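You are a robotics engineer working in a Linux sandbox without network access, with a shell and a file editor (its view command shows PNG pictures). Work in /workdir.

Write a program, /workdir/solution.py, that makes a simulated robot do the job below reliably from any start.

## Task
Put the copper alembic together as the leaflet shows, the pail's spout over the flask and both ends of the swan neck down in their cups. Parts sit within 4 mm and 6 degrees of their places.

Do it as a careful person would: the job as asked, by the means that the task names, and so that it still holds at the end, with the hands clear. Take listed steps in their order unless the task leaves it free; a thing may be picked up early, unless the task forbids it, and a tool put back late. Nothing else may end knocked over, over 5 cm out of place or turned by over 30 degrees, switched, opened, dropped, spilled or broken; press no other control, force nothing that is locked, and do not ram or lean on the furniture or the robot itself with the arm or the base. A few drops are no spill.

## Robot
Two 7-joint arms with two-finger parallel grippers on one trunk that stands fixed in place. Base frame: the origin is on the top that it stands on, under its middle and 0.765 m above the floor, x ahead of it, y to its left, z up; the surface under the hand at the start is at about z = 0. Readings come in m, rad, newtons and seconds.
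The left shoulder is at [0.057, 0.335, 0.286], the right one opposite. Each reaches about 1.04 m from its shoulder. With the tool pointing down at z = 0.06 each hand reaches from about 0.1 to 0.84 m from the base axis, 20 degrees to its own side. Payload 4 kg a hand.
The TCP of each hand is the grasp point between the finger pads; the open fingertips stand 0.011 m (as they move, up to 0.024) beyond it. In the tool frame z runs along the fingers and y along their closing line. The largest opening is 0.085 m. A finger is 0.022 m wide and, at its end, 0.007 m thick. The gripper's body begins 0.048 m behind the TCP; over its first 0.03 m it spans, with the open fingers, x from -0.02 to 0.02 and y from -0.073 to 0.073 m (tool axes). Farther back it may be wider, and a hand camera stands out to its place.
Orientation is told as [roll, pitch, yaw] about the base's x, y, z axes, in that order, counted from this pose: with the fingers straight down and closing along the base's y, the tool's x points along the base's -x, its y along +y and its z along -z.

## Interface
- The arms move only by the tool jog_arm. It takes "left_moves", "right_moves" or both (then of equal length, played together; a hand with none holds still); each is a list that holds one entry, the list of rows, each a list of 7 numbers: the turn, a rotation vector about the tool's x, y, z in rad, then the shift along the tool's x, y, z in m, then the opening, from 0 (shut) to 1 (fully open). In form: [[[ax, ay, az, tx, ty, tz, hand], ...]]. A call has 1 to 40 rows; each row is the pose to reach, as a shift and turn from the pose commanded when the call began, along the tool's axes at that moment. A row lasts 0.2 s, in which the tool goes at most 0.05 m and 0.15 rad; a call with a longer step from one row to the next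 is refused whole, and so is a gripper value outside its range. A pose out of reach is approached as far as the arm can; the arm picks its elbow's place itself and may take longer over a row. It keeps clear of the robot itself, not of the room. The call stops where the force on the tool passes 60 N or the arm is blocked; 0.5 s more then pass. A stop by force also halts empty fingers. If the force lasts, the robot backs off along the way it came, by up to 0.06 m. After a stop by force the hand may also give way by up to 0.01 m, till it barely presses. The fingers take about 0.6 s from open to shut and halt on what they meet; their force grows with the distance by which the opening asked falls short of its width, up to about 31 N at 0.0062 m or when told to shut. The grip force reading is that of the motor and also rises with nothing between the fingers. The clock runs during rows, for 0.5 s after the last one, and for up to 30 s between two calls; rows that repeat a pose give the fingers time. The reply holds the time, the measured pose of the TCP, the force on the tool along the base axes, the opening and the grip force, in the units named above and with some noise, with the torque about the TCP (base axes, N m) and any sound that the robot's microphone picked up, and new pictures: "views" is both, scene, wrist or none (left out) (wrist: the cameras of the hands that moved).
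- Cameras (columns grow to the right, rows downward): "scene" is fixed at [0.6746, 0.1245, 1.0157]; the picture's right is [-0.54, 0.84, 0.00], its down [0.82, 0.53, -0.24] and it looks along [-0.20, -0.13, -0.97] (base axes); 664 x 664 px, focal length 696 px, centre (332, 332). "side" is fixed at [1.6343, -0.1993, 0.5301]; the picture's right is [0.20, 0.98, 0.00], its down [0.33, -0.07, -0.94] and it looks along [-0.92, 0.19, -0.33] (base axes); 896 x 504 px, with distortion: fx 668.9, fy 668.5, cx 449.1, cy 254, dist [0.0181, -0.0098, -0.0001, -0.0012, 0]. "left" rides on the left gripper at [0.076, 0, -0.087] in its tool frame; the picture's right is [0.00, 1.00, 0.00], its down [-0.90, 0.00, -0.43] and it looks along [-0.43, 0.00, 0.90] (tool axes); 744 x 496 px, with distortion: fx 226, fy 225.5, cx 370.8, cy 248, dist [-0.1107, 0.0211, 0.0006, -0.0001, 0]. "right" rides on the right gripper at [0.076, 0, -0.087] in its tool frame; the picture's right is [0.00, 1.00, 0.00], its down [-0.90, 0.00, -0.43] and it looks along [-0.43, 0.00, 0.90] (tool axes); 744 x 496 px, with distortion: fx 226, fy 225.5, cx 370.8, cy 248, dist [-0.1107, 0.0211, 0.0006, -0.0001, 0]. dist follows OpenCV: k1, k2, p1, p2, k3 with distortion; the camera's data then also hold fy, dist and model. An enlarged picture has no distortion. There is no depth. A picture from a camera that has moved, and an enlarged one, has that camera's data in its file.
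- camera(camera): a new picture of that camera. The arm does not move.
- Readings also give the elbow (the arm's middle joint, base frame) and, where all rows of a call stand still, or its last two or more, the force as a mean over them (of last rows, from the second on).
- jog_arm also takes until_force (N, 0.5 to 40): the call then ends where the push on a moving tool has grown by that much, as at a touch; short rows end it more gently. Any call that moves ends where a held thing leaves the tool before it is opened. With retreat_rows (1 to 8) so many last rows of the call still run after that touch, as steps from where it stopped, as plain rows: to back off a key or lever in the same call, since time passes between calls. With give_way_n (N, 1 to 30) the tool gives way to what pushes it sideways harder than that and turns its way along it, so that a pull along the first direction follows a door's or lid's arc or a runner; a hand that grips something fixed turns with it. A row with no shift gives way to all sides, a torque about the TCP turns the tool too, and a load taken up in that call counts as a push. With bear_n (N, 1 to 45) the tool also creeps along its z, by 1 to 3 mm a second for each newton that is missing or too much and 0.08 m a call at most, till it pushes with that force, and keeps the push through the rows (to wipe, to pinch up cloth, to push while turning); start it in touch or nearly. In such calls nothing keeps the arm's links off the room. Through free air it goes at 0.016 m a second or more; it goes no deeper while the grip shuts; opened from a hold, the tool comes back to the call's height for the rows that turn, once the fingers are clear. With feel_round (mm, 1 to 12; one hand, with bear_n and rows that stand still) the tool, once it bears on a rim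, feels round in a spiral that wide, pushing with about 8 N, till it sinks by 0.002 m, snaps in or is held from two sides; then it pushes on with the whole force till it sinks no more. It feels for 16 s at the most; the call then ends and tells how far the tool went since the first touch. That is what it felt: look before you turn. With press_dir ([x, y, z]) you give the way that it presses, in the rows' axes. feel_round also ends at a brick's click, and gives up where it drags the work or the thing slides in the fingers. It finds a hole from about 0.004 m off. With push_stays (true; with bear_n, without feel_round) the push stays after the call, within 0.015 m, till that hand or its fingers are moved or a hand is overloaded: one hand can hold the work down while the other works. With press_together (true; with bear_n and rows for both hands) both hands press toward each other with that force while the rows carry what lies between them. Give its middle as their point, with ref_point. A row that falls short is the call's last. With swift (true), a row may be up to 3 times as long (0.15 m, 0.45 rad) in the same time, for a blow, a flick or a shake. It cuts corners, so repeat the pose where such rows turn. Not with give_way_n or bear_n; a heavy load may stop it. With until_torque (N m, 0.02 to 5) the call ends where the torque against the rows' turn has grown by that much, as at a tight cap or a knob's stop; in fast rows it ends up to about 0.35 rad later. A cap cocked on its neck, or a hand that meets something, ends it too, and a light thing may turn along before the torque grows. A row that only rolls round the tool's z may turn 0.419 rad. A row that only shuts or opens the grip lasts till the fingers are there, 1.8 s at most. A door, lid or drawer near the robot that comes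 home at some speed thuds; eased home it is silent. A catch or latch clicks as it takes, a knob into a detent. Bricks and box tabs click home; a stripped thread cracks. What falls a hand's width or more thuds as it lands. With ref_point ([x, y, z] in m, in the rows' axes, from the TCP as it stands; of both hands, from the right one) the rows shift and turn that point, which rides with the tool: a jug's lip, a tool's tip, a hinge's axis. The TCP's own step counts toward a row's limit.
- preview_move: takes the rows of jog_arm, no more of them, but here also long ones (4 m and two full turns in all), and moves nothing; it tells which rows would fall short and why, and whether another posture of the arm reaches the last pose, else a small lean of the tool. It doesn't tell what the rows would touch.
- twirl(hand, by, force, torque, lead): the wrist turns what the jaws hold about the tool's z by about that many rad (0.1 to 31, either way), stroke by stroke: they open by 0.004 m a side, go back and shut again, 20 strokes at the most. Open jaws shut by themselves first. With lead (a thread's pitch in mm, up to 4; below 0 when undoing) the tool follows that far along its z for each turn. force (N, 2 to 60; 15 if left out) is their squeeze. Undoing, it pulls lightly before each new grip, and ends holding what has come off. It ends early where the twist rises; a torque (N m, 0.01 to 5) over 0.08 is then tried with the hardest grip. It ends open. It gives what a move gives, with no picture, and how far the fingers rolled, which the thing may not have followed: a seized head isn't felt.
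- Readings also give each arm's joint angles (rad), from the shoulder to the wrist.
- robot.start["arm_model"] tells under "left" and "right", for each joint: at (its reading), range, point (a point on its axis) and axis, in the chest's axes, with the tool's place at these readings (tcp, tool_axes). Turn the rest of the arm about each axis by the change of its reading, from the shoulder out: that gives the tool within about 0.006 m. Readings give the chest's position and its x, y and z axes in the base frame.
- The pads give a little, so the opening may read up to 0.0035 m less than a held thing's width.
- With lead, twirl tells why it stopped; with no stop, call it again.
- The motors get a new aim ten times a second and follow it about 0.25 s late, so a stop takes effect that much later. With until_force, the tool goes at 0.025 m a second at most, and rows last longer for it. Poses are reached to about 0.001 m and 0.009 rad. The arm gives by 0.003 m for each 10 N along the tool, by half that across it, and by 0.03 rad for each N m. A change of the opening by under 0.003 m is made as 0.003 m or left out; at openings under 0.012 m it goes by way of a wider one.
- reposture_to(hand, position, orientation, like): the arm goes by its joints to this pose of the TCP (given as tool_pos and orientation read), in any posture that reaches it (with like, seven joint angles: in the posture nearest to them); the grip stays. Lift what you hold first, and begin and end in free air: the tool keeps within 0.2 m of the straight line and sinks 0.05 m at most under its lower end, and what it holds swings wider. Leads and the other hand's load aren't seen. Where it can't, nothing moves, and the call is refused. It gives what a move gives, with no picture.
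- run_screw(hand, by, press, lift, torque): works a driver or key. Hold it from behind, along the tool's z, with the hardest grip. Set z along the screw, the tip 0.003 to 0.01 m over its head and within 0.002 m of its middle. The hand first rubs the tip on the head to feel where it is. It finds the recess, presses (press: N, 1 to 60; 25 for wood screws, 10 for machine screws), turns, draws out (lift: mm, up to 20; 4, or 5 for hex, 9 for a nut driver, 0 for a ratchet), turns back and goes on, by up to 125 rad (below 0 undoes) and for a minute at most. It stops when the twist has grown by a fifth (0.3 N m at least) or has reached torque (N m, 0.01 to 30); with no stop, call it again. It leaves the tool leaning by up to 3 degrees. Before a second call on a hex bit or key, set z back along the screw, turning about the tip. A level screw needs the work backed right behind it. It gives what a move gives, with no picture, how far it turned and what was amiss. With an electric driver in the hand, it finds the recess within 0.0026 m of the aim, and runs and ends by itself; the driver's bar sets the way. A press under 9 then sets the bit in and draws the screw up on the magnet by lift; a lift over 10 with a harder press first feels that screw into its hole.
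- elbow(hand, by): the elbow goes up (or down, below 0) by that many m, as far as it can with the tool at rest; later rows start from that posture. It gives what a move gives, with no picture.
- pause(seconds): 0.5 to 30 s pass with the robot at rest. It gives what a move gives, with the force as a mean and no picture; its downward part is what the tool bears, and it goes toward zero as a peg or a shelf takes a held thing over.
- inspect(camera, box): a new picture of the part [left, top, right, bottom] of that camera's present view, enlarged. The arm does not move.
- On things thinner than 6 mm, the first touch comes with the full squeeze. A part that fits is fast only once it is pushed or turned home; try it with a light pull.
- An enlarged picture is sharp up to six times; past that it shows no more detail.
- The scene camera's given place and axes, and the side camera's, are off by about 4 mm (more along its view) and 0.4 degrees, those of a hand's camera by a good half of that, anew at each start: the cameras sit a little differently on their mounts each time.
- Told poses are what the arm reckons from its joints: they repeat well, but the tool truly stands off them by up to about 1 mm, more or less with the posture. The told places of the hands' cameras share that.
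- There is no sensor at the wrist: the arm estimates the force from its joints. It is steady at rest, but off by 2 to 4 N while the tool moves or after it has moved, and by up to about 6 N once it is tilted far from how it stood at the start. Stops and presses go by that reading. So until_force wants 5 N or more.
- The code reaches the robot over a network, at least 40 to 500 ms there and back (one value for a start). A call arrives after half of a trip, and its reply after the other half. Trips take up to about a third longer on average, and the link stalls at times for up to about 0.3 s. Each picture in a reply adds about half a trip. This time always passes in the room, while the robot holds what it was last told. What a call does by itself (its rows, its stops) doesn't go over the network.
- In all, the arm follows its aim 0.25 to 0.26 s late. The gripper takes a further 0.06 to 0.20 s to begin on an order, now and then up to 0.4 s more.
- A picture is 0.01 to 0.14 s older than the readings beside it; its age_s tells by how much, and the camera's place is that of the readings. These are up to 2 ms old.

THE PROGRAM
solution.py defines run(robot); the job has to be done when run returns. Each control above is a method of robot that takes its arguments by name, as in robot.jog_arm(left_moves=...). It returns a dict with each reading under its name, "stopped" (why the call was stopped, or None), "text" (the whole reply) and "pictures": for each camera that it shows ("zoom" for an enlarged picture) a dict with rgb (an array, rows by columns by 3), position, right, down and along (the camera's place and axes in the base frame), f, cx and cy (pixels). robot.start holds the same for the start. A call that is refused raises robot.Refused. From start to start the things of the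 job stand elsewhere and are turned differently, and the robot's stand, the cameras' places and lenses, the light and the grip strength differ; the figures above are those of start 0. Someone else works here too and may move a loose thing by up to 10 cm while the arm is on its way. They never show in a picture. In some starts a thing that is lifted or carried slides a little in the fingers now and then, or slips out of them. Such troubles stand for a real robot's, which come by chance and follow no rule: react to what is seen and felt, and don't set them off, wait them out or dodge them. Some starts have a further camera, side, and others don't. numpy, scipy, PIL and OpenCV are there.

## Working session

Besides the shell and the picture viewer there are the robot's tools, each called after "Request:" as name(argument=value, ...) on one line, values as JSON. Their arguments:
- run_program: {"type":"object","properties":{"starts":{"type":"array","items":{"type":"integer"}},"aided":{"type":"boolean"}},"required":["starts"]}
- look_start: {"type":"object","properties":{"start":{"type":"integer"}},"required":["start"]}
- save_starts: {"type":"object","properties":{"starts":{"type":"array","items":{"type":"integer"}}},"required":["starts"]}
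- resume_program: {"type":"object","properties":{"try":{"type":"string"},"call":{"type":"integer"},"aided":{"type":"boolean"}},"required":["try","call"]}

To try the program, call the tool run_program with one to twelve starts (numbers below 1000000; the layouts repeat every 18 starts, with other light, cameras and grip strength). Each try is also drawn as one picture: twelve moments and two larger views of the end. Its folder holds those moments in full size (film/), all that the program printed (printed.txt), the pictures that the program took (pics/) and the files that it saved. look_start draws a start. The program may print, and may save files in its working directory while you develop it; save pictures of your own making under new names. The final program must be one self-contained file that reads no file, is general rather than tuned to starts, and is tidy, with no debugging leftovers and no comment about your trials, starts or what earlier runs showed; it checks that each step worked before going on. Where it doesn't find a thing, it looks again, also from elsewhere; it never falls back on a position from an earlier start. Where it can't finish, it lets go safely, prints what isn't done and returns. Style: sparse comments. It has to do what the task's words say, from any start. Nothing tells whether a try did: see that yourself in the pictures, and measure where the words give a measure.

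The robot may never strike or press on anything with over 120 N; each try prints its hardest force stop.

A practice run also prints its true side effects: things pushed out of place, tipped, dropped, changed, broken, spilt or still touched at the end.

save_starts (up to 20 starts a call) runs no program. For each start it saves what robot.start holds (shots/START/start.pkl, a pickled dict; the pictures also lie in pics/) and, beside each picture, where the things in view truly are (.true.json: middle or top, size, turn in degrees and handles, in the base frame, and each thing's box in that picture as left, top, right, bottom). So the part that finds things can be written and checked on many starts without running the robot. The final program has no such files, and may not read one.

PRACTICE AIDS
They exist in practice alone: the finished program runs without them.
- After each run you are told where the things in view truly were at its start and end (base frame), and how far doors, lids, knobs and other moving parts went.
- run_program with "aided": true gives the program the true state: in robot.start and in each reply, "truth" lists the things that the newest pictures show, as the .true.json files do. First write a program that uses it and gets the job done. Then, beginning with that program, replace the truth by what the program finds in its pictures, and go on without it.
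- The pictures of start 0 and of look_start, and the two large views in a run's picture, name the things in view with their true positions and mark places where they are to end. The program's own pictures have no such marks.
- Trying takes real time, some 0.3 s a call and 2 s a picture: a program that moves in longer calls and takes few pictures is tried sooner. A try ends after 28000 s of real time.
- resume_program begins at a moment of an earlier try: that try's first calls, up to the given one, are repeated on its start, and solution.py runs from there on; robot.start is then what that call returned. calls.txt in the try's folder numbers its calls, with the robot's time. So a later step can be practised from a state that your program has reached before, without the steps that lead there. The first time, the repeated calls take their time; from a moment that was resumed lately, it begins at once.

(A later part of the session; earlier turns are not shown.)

```bash
cd /workdir; ls -R runs/003_start0; cat runs/003_start0/calls.txt; head -40 runs/003_start0/printed.txt; python3 -c "
import cv2,glob,numpy as np
f=sorted(glob.glob('runs/003_start0/pics/*zoom*.png'));print(f)
I=[cv2.imread(x) for x in f];print([i.shape for i in I])
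cv2.imwrite('view/a.png',np.vstack([np.hstack(I[0:2]),np.hstack(I[2:4])]))
cv2.imwrite('view/b.png',np.vstack([np.hstack(I[4:7]),np.hstack(I[7:9]+[I[8]*0])]))
J=[cv2.resize(i,None,fx=800/max(i.shape),fy=800/max(i.shape)) for i in I[9:]]
J=[cv2.copyMakeBorder(j,0,800-j.shape[0],0,800-j.shape[1],0) for j in J]
cv2.imwrite('view/c.png',np.vstack([np.hstack(J[0:2]),np.hstack(J[2:4])]))
"
```

```text
runs/003_start0:
calls.txt
film
film.png
pics
printed.txt
solution.py

runs/003_start0/film:
00_0s.png
01_0s.png
02_6s.png
03_6s.png
04_6s.png
05_6s.png
06_6s.png
07_6s.png
08_6s.png
09_6s.png
10_8s.png
11_8s.png

runs/003_start0/pics:
000_left.json
000_left.png
000_right.json
000_right.png
000_scene.json
000_scene.png
000_side.json
000_side.png
004_scene.json
004_scene.png
005_zoom.json
005_zoom.png
006_zoom.json
006_zoom.png
007_zoom.json
007_zoom.png
008_zoom.json
008_zoom.png
009_zoom.json
009_zoom.png
010_zoom.json
010_zoom.png
011_zoom.json
011_zoom.png
012_zoom.json
012_zoom.png
013_zoom.json
013_zoom.png
014_zoom.json
014_zoom.png
015_zoom.json
015_zoom.png
016_zoom.json
016_zoom.png
017_zoom.json
017_zoom.png
1 2.5 s jog_arm
2 5.7 s jog_arm
3 5.8 s camera
4 5.9 s inspect
5 6.0 s inspect
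6 6.2 s inspect
7 6.4 s inspect
8 6.5 s inspect
9 6.6 s inspect
10 6.8 s inspect
11 6.9 s inspect
12 7.0 s inspect
13 7.1 s inspect
14 7.3 s inspect
15 7.5 s inspect
16 7.7 s inspect
time: 2.5
left_tool_pos: [0.4064, 0.465, 0.3572]
left_orientation: [-0.002, -0.005, 0.002]
left_wrist_force: [1.6, 1.3, 0.8]
left_ft_torque: [-0.25, 0.17, 0.11]
left_gripper_width: 0.0852
left_gripper_force: 0.2
left_joint angles: [-1.323, 0.585, -1.627, 1.52, 0.585, 1.637, 2.875]
left_elbow: [0.1039, 0.5529, 0.6399]
right_tool_pos: [0.3337, -0.2639, 0.5273]
right_orientation: [0.004, 0.009, 0.009]
right_wrist_force: [0.1, 1.6, -1.3]
right_ft_torque: [-0.15, -0.07, -0.04]
right_gripper_width: 0.0852
right_gripper_force: 0.1
right_joint angles: [-0.396, 0.014, -0.632, 1.133, 0.003, 2.005, 2.916]
right_elbow: [0.0599, -0.3369, 0.7069]
right hand out of reach, approached as far as the arm can: row 9 (row 9: joint 6 at its end (1 is at the shoulder); short by 0.01 m and 0.0 rad)
left joints allow a turn about the tool's z of: [0.524, -6.283]
right joints allow a turn about the tool's z of: [5.934, -0.175]
the right forearm leant on something, up to 57 N
chest position: [0.0001, 0.0001, 0.2859]
chest axes: [[1.0, 0.0001, 0.0], [-0.0001, 1.0, 0.0], [0.0, 0.0, 1.0]]
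hardest press of base, trunk or arm so far: 57 N
stops so far: 1
stopped in row 9 (right hand): the arm was blocked (forearm on something outside); the commanded pose is now the measured one
taken dict_keys(['stopped', 'text', 'taken', 'pictures'])
3.69 times; it has an f, cx and cy of its own {'position': array([0.6746, 0.1245, 1.0157]), 'right': array([-0.5414,  0.8408,  0.    ]), 'down': array([ 0.816 ,  0.5254, -0.2411]), 'along': array([-0.2027, -0.1306, -0.9705]), 'f': 2568.1, 'cx': 911.2, 'cy': 1224.7, 'age_s': 0.043, 'rgb': (664, 664, 3)}
3.69 times; it has an f, cx and cy of its own {'position': array([0.6746, 0.1245, 1.0157]), 'right': array([-0.5414,  0.8408,  0.    ]), 'down': array([ 0.816 ,  0.5254, -0.2411]), 'along': array([-0.2027, -0.1306, -0.9705]), 'f': 2568.1, 'cx': 320.9, 'cy': 1224.7, 'age_s': 0.04, 'rgb': (664, 664, 3)}
3.69 times; it has an f, cx and cy of its own {'position': array([0.6746, 0.1245, 1.0157]), 'right': array([-0.5414,  0.8408,  0.    ]), 'down': array([ 0.816 ,  0.5254, -0.2411]), 'along': array([-0.2027, -0.1306, -0.9705]), 'f': 2568.1, 'cx': 855.8, 'cy': 874.3, 'age_s': 0.037, 'rgb': (664, 664, 3)}
3.69 times; it has an f, cx and cy of its own {'position': array([0.6746, 0.1245, 1.0157]), 'right': array([-0.5414,  0.8408,  0.    ]), 'down': array([ 0.816 ,  0.5254, -0.2411]), 'along': array([-0.2027, -0.1306, -0.9705]), 'f': 2568.1, 'cx': 302.5, 'cy': 874.3, 'age_s': 0.048, 'rgb': (664, 664, 3)}
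3.32 times; it has an f, cx and cy of its own {'position': array([0.6746, 0.1245, 1.0157]), 'right': array([-0.5414,  0.8408,  0.    ]), 'down': array([ 0.816 ,  0.5254, -0.2411]), 'along': array([-0.2027, -0.1306, -0.9705]), 'f': 2311.3, 'cx': 371.8, 'cy': 371.8, 'age_s': 0.045, 'rgb': (664, 664, 3)}
4.74 times; it has an f, cx and cy of its own {'position': array([0.6746, 0.1245, 1.0157]), 'right': array([-0.5414,  0.8408,  0.    ]), 'down': array([ 0.816 ,  0.5254, -0.2411]), 'along': array([-0.2027, -0.1306, -0.9705]), 'f': 3301.8, 'cx': -369.9, 'cy': 483.8, 'age_s': 0.042, 'rgb': (664, 664, 3)}
4.74 times; it has an f, cx and cy of its own {'position': array([0.6746, 0.1245, 1.0157]), 'right': array([-0.5414,  0.8408,  0.    ]), 'down': array([ 0.816 ,  0.5254, -0.2411]), 'along': array([-0.2027, -0.1306, -0.9705]), 'f': 3301.8, 'cx': -701.9, 'cy': 151.8, 'age_s': 0.039, 'rgb': (664, 664, 3)}
4.43 times; it has an f, cx and cy of its own {'position': array([0.6746, 0.1245, 1.0157]), 'right': array([-0.5414,  0.8408,  0.    ]), 'down': array([ 0.816 ,  0.5254, -0.2411]), 'along': array([-0.2027, -0.1306, -0.9705]), 'f': 3081.7, 'cx': 1181.9, 'cy': 53.1, 'age_s': 0.036, 'rgb': (664, 664, 3)}
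4.43 times; it has an f, cx and cy of its own {'position': array([0.6746, 0.1245, 1.0157]), 'right': array([-0.5414,  0.8408,  0.    ]), 'down': array([ 0.816 ,  0.5254, -0.2411]), 'along': array([-0.2027, -0.1306, -0.9705]), 'f': 3081.7, 'cx': 517.9, 'cy': -212.5, 'age_s': 0.023, 'rgb': (664, 664, 3)}
['runs/003_start0/pics/005_zoom.png', 'runs/003_start0/pics/006_zoom.png', 'runs/003_start0/pics/007_zoom.png', 'runs/003_start0/pics/008_zoom.png', 'runs/003_start0/pics/009_zoom.png', 'runs/003_start0/pics/010_zoom.png', 'runs/003_start0/pics/011_zoom.png', 'runs/003_start0/pics/012_zoom.png', 'runs/003_start0/pics/013_zoom.png', 'runs/003_start0/pics/014_zoom.png', 'runs/003_start0/pics/015_zoom.png', 'runs/003_start0/pics/016_zoom.png', 'runs/003_start0/pics/017_zoom.png']
[(664, 664, 3), (664, 664, 3), (664, 664, 3), (664, 664, 3), (664, 664, 3), (664, 664, 3), (664, 664, 3), (664, 664, 3), (664, 664, 3), (506, 896, 3), (506, 896, 3), (506, 896, 3), (506, 896, 3)]
```

View /workdir/view/a.png

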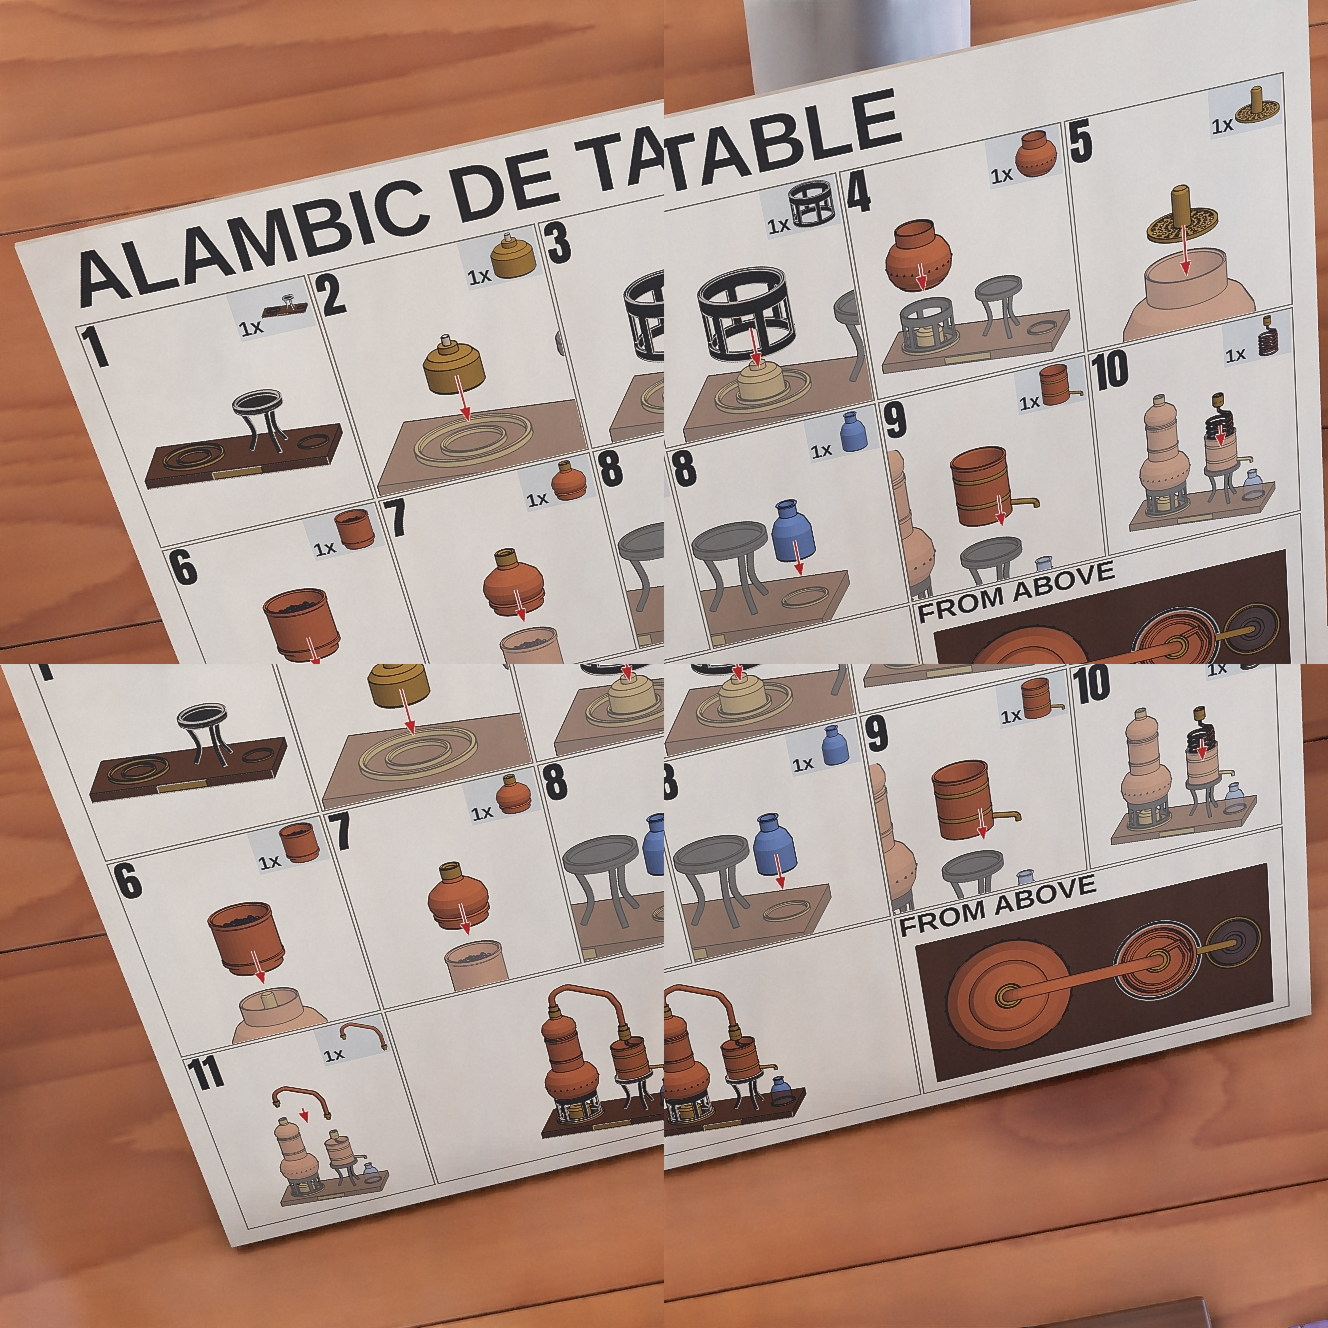

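View /workdir/view/b.png

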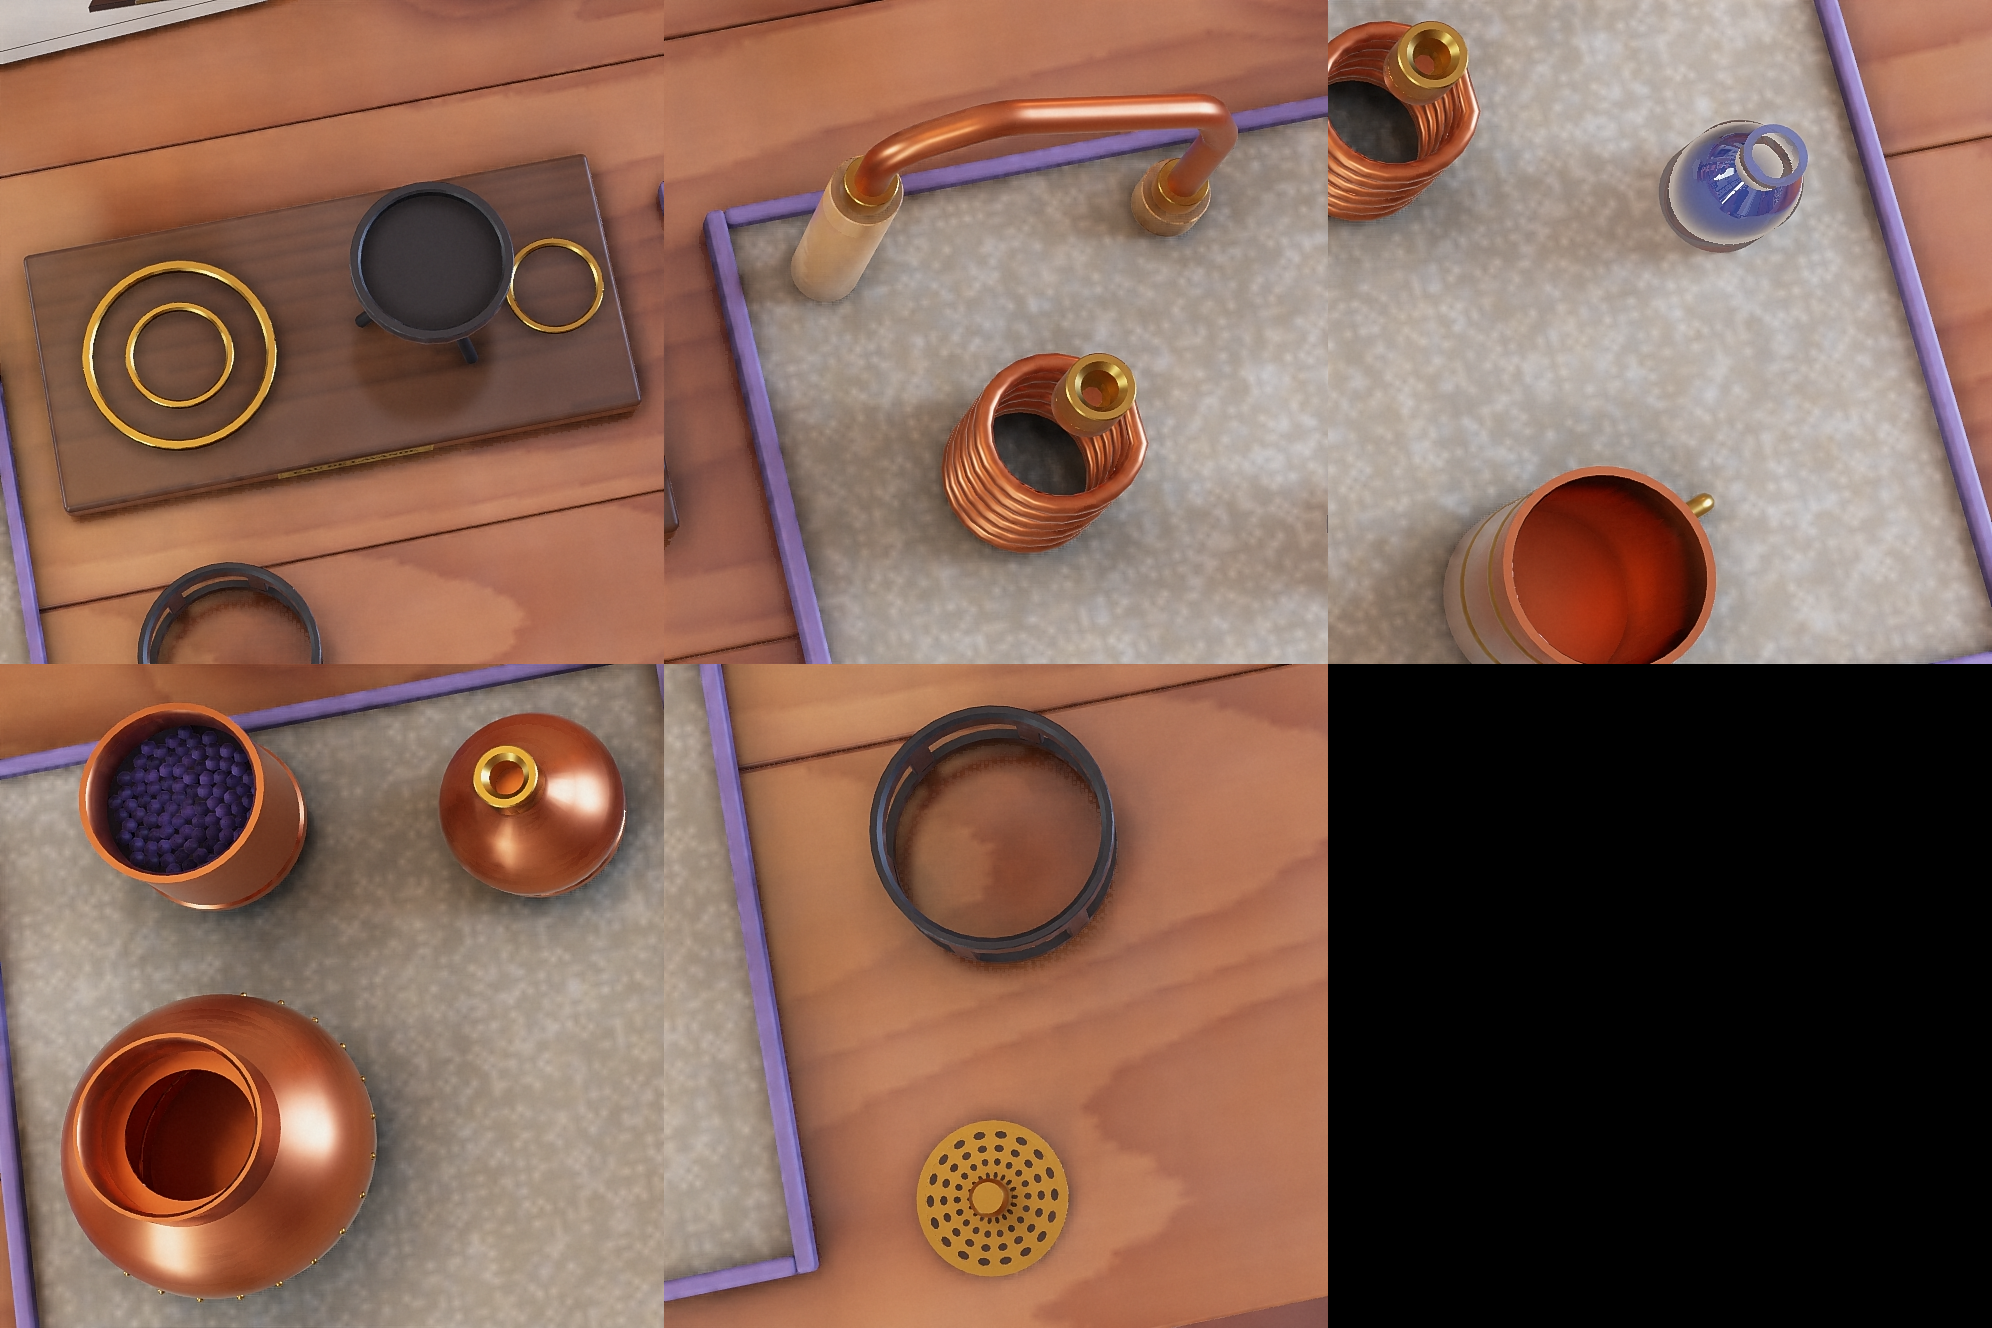

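View /workdir/view/c.png

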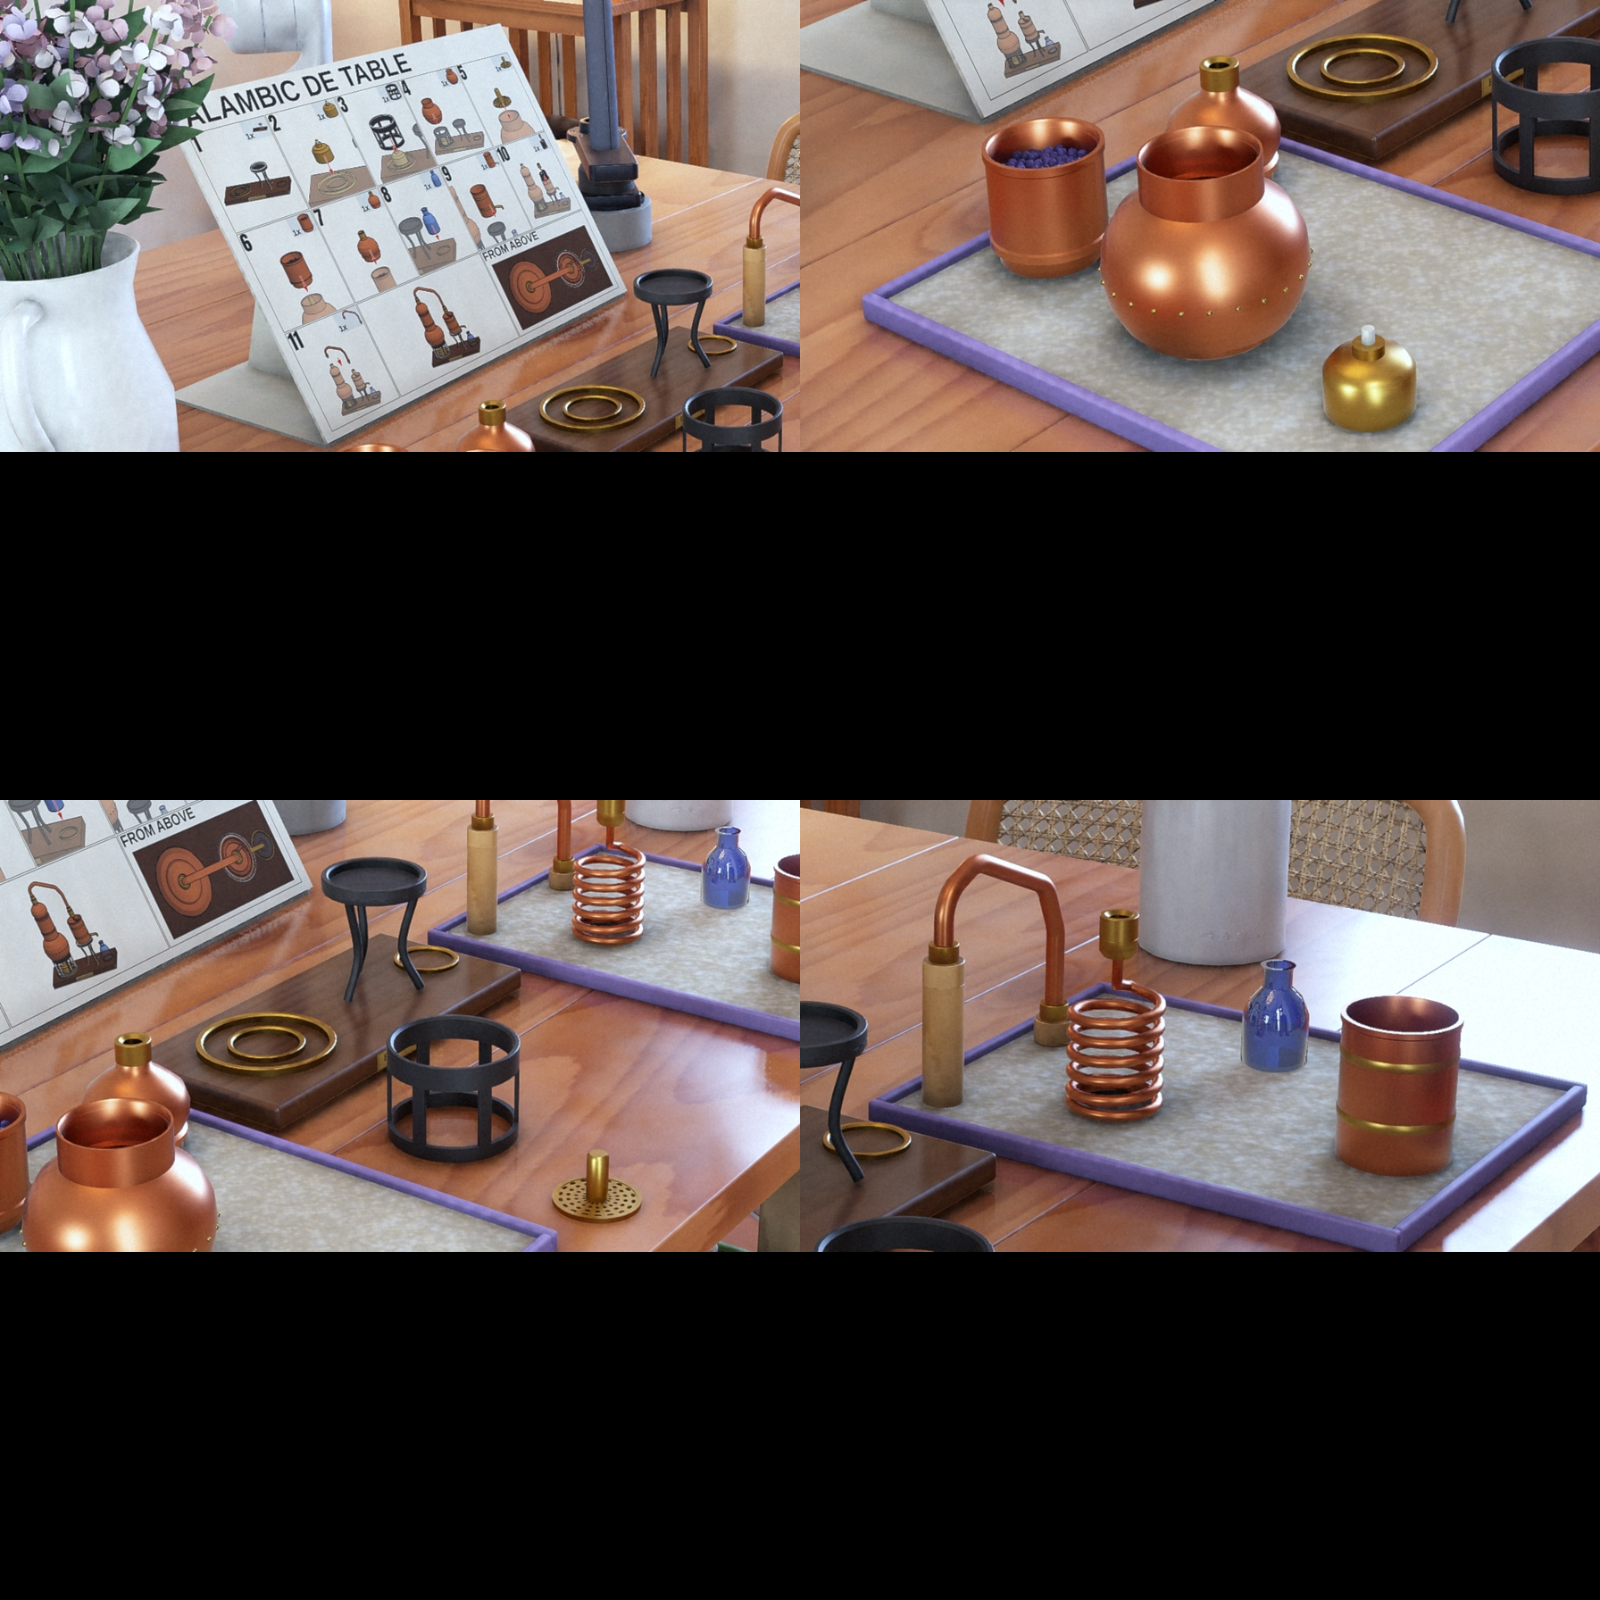

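View /workdir/runs/003_start0/film.png

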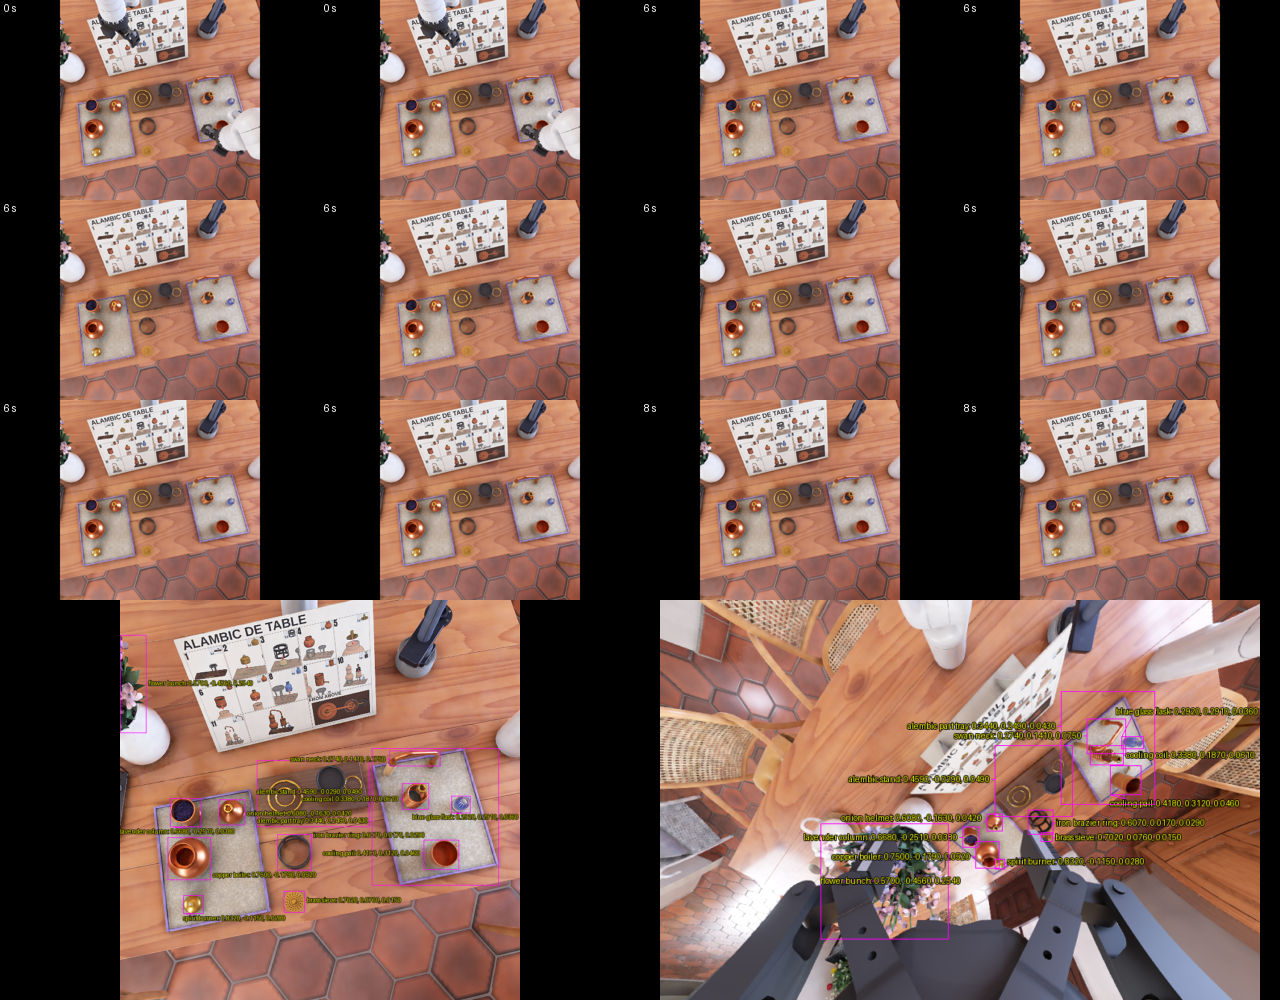

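```bash
cd /workdir; sed -n 40,100p runs/003_start0/printed.txt | cut -c1-200; python3 -c "
import cv2,numpy as np,pickle
I=[pickle.load(open(f'shots/{s}/start.pkl','rb'))['pictures']['side']['rgb'][:,:,::-1] for s in (4,5,8,9,10,13)]
cv2.imwrite('view/a.png',np.vstack([np.hstack(I[0:2]),np.hstack(I[2:4]),np.hstack(I[4:6])]))
"
```

```text
(no output)
```

View /workdir/view/a.png

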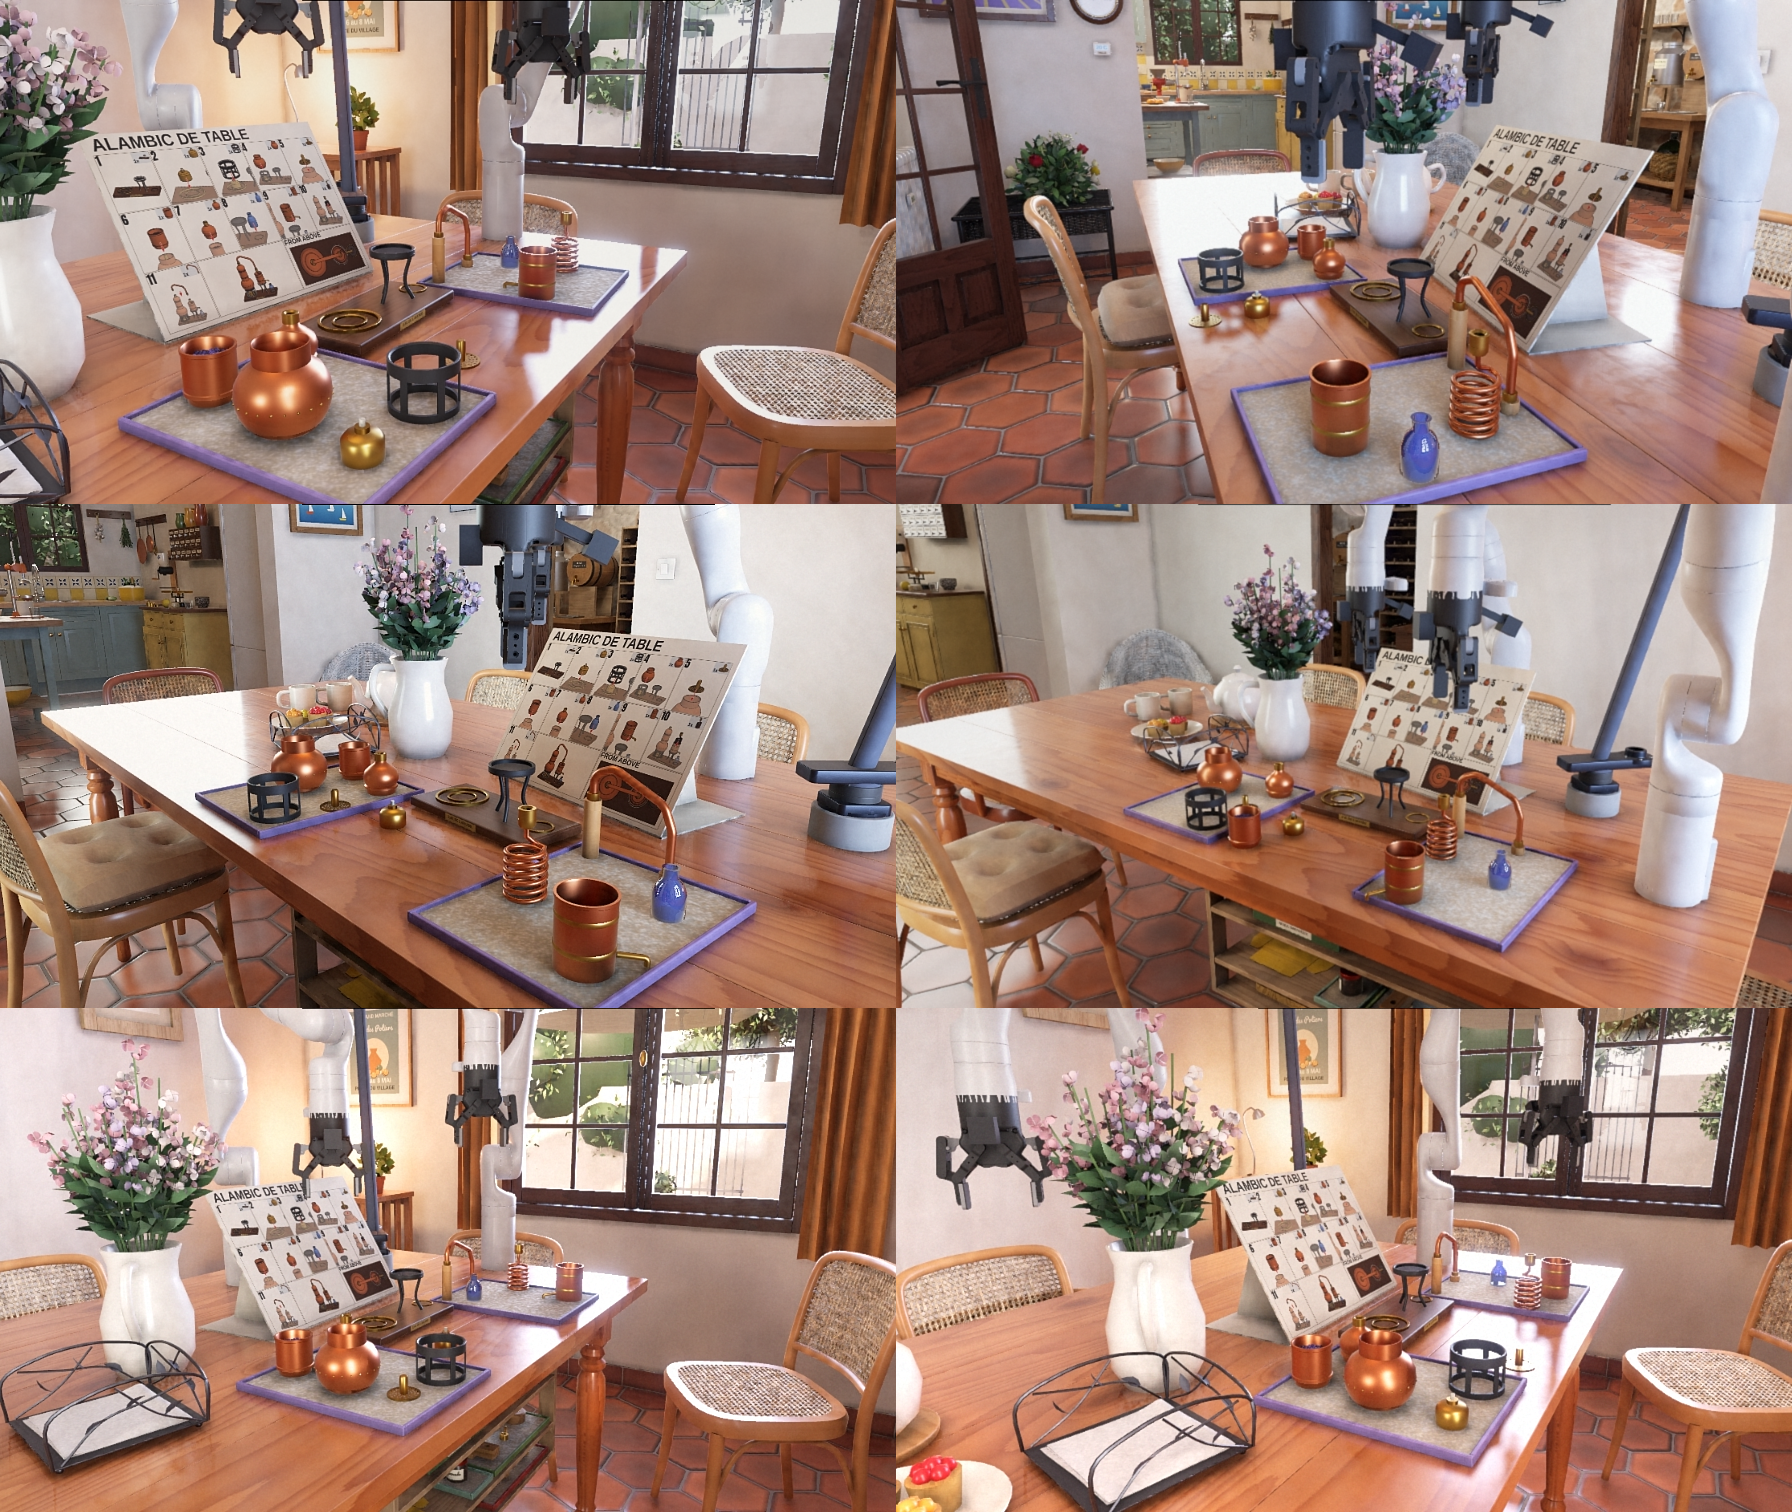

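```bash
cd /workdir; cat > dev/exp_base.py <<'E'
import numpy as np, pickle, json, time
from scipy.spatial.transform import Rotation as Rot
R0=np.diag([-1.,1,-1])
LOG=open('log.txt','w')
def log(*a): print(*a,file=LOG,flush=True)
def tool(heading,tilt,flip=False):
    R=Rot.from_euler('yz',[-tilt,heading],degrees=True).as_matrix()@R0
    return R@np.diag([-1.,-1,1]) if flip else R
class Bot:
    def __init__(s,robot):
        s.robot=robot; s.r=robot.start; s.g={'left':1.0,'right':1.0}; s.recs=[]; s.truth={}
        s.note(robot.start)
    def note(s,r):
        for t in r.get('truth') or []: s.truth[t['name']]=t
    def pose(s,h):
        return np.array(s.r[h+'_tool_pos']),Rot.from_euler('xyz',s.r[h+'_orientation']).as_matrix()@R0
    def rows(s,h,p,R,g,step=0.04,n=None,hold=0):
        p0,Ra=s.pose(h)
        d=Ra.T@(np.array(p)-p0); w=Rot.from_matrix(Ra.T@R).as_rotvec()
        n=n or int(max(np.linalg.norm(d)/step,np.linalg.norm(w)/0.13))+1
        rows=[[*(w*k/n).tolist(),*(d*k/n).tolist(),g] for k in range(1,n+1)]
        return [rows+rows[-1:]*hold]
    def move(s,h,p=None,R=None,g=None,step=0.04,n=None,hold=0,verbose=False,**kw):
        p0,Ra=s.pose(h)
        p=p0 if p is None else np.array(p); R=Ra if R is None else R
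        if g is not None: s.g[h]=g
        s.r=s.robot.jog_arm(**{h+'_moves':s.rows(h,p,R,s.g[h],step,n,hold)},views='none',**kw)
        p1,R1=s.pose(h)
        log(f"{s.r['time']:.1f} {h} to",np.round(p,4),'err mm',np.round((p1-p)*1e3,1),'rot',np.round(Rot.from_matrix(R1@R.T).as_rotvec(),3),'F',s.r[h+'_wrist_force'],'w',s.r[h+'_gripper_width'],s.r[h+'_gripper_force'],'q',s.r[h+'_joint angles'],'el',s.r[h+'_elbow'],s.r['stopped'] or '')
        extra=[l for l in s.r['text'].split('\n') if not l.startswith(('time','left_','right_','chest'))]
        if verbose or s.r['stopped'] or any('reach' in l for l in extra): log('     ',extra)
        return s.r
    def cam(s,c,tag=''):
        r=s.robot.camera(camera=c); s.note(r); p=r['pictures'][c]; s.keep(c,tag,p); return p
    def keep(s,c,tag,p):
        s.recs.append(dict(cam=c,tag=tag,pic=p,r={k:v for k,v in s.r.items() if k not in('pictures','truth','arm_model')},truth=dict(s.truth)))
    def zoom(s,c,P,rad,tag=''):
        if c in('left','right'):
            p,R=s.pose(c); base=dict(s.robot.start['pictures'][c])
            base['position']=p+R@np.array([0.076,0,-0.087]); base['right']=R@np.array([0,1.,0]); base['down']=R@np.array([-0.9031,0,-0.4294]); base['along']=R@np.array([-0.4294,0,0.9031])
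        else: base=s.robot.start['pictures'][c]
        v=np.array(P)-base['position']; z=v@base['along']; x,y=v@base['right']/z,v@base['down']/z
        k=base.get('dist',[0,0]); r2=x*x+y*y; m=1+k[0]*r2+k[1]*r2*r2
        u,w=base['cx']+base['f']*x*m,base['cy']+base['f']*y*m; h=base['f']*rad/z
        H,W=base['rgb'].shape[:2]
        box=[int(max(0,u-h)),int(max(0,w-h)),int(min(W,u+h)),int(min(H,w+h))]
        r=s.robot.inspect(camera=c,box=box); s.note(r); p=r['pictures']['zoom']; p['box']=box; s.keep(c,tag,p); return p
    def save(s): pickle.dump(s.recs,open('recs.pkl','wb'))
E
cat dev/exp_base.py > solution.py; cat >> solution.py <<'E'
def run(robot):
    b=Bot(robot)
    r=robot.preview_move(left_moves=[[[0,0,0,-0.2,0,0,1],[0,0,0,-0.6,0,0,1]]]); log(r)
    b.move('right',[0.28,-0.22,0.36],R0,verbose=True)
    P=[0.62,0.1,0.3]
    for hd in (0,-45,-110,-160):
        pass
    b.move('left',P,tool(0,0),verbose=True); b.move('left',P,tool(0,0)); b.move('left',P,tool(0,0),hold=2)
    for d in ([0.0005,0,0],[0.0005,0.0005,0],[0,0,0],[0,0,-0.001],[0.002,0,0]):
        b.move('left',np.add(P,d),tool(0,0))
    b.move('left',P,tool(-42,0),verbose=True); b.zoom('side',[0.62,0.1,0.45],0.19,'g-42')
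    b.move('left',P,tool(48,0),verbose=True); b.zoom('side',[0.62,0.1,0.45],0.19,'g48');  b.zoom('side',[0.62,0.1,0.37],0.11,'g48')
    b.move('left',P,tool(138,0),verbose=True); b.zoom('side',[0.62,0.1,0.45],0.19,'g138'); b.zoom('side',[0.62,0.1,0.37],0.11,'g138')
    b.move('left',g=0.3,hold=4); b.zoom('side',[0.62,0.1,0.37],0.11,'g138');  b.move('left',g=1,hold=4)
    for p in ([0.62,0.1,0.4],[0.75,0.15,0.5],[0.4,0.1,0.5]):
        b.move('left',p,tool(-60,80,True),verbose=True); b.cam('left','up')
    b.save()
E
```

```text
(no output)
```

Request:
run_program(starts=[12])

```text
start 12: the program ran to its end; ended at 28 s after 27 calls; force stops 0; side effects: none; picture: runs/004_start12/film.png
truly, at the start (base frame, m): alembic stand middle [0.473, 0.058, 0.049], turned 133.0 degrees; spirit burner middle [0.84, 0.019, 0.028], turned -102.0 degrees; onion helmet middle [0.648, -0.061, 0.042], turned 134.0 degrees; iron brazier ring middle [0.674, 0.14, 0.029], turned -69.0 degrees; lavender column middle [0.708, -0.149, 0.038], turned 134.0 degrees; copper boiler middle [0.79, -0.077, 0.052], turned 134.0 degrees; swan neck middle [0.31, 0.247, 0.075], turned 134.0 degrees; brass sieve middle [0.753, 0.06, 0.023], turned -2.0 degrees; cooling coil middle [0.458, 0.333, 0.061], turned -51.0 degrees; cooling pail middle [0.406, 0.475, 0.046], turned 138.0 degrees; blue glass flask middle [0.342, 0.305, 0.036], turned 96.0 degrees; alembic leaflet middle [0.291, -0.113, 0.133], turned 125.0 degrees; flower bunch middle [0.606, -0.35, 0.254], turned 45.0 degrees; alembic part tray middle [0.379, 0.355, 0.043], turned 134.0 degrees; flower jug middle [0.633, -0.352, 0.101], turned -5.0 degrees
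truly, at the end (base frame, m): alembic stand middle [0.473, 0.058, 0.049], turned 133.0 degrees; spirit burner middle [0.84, 0.019, 0.028], turned -102.0 degrees; onion helmet middle [0.648, -0.061, 0.042], turned 134.0 degrees; iron brazier ring middle [0.674, 0.14, 0.029], turned -69.0 degrees; lavender column middle [0.708, -0.149, 0.038], turned 134.0 degrees; copper boiler middle [0.79, -0.077, 0.052], turned 134.0 degrees; swan neck middle [0.31, 0.247, 0.075], turned 134.0 degrees; brass sieve middle [0.753, 0.06, 0.023], turned -2.0 degrees; cooling coil middle [0.458, 0.333, 0.061], turned -51.0 degrees; cooling pail middle [0.406, 0.475, 0.046], turned 138.0 degrees; blue glass flask middle [0.342, 0.305, 0.036], turned 96.0 degrees; alembic leaflet middle [0.291, -0.113, 0.133], turned 125.0 degrees; flower bunch middle [0.606, -0.35, 0.254], turned 45.0 degrees; alembic part tray middle [0.765, -0.046, 0.007], turned 134.0 degrees
```

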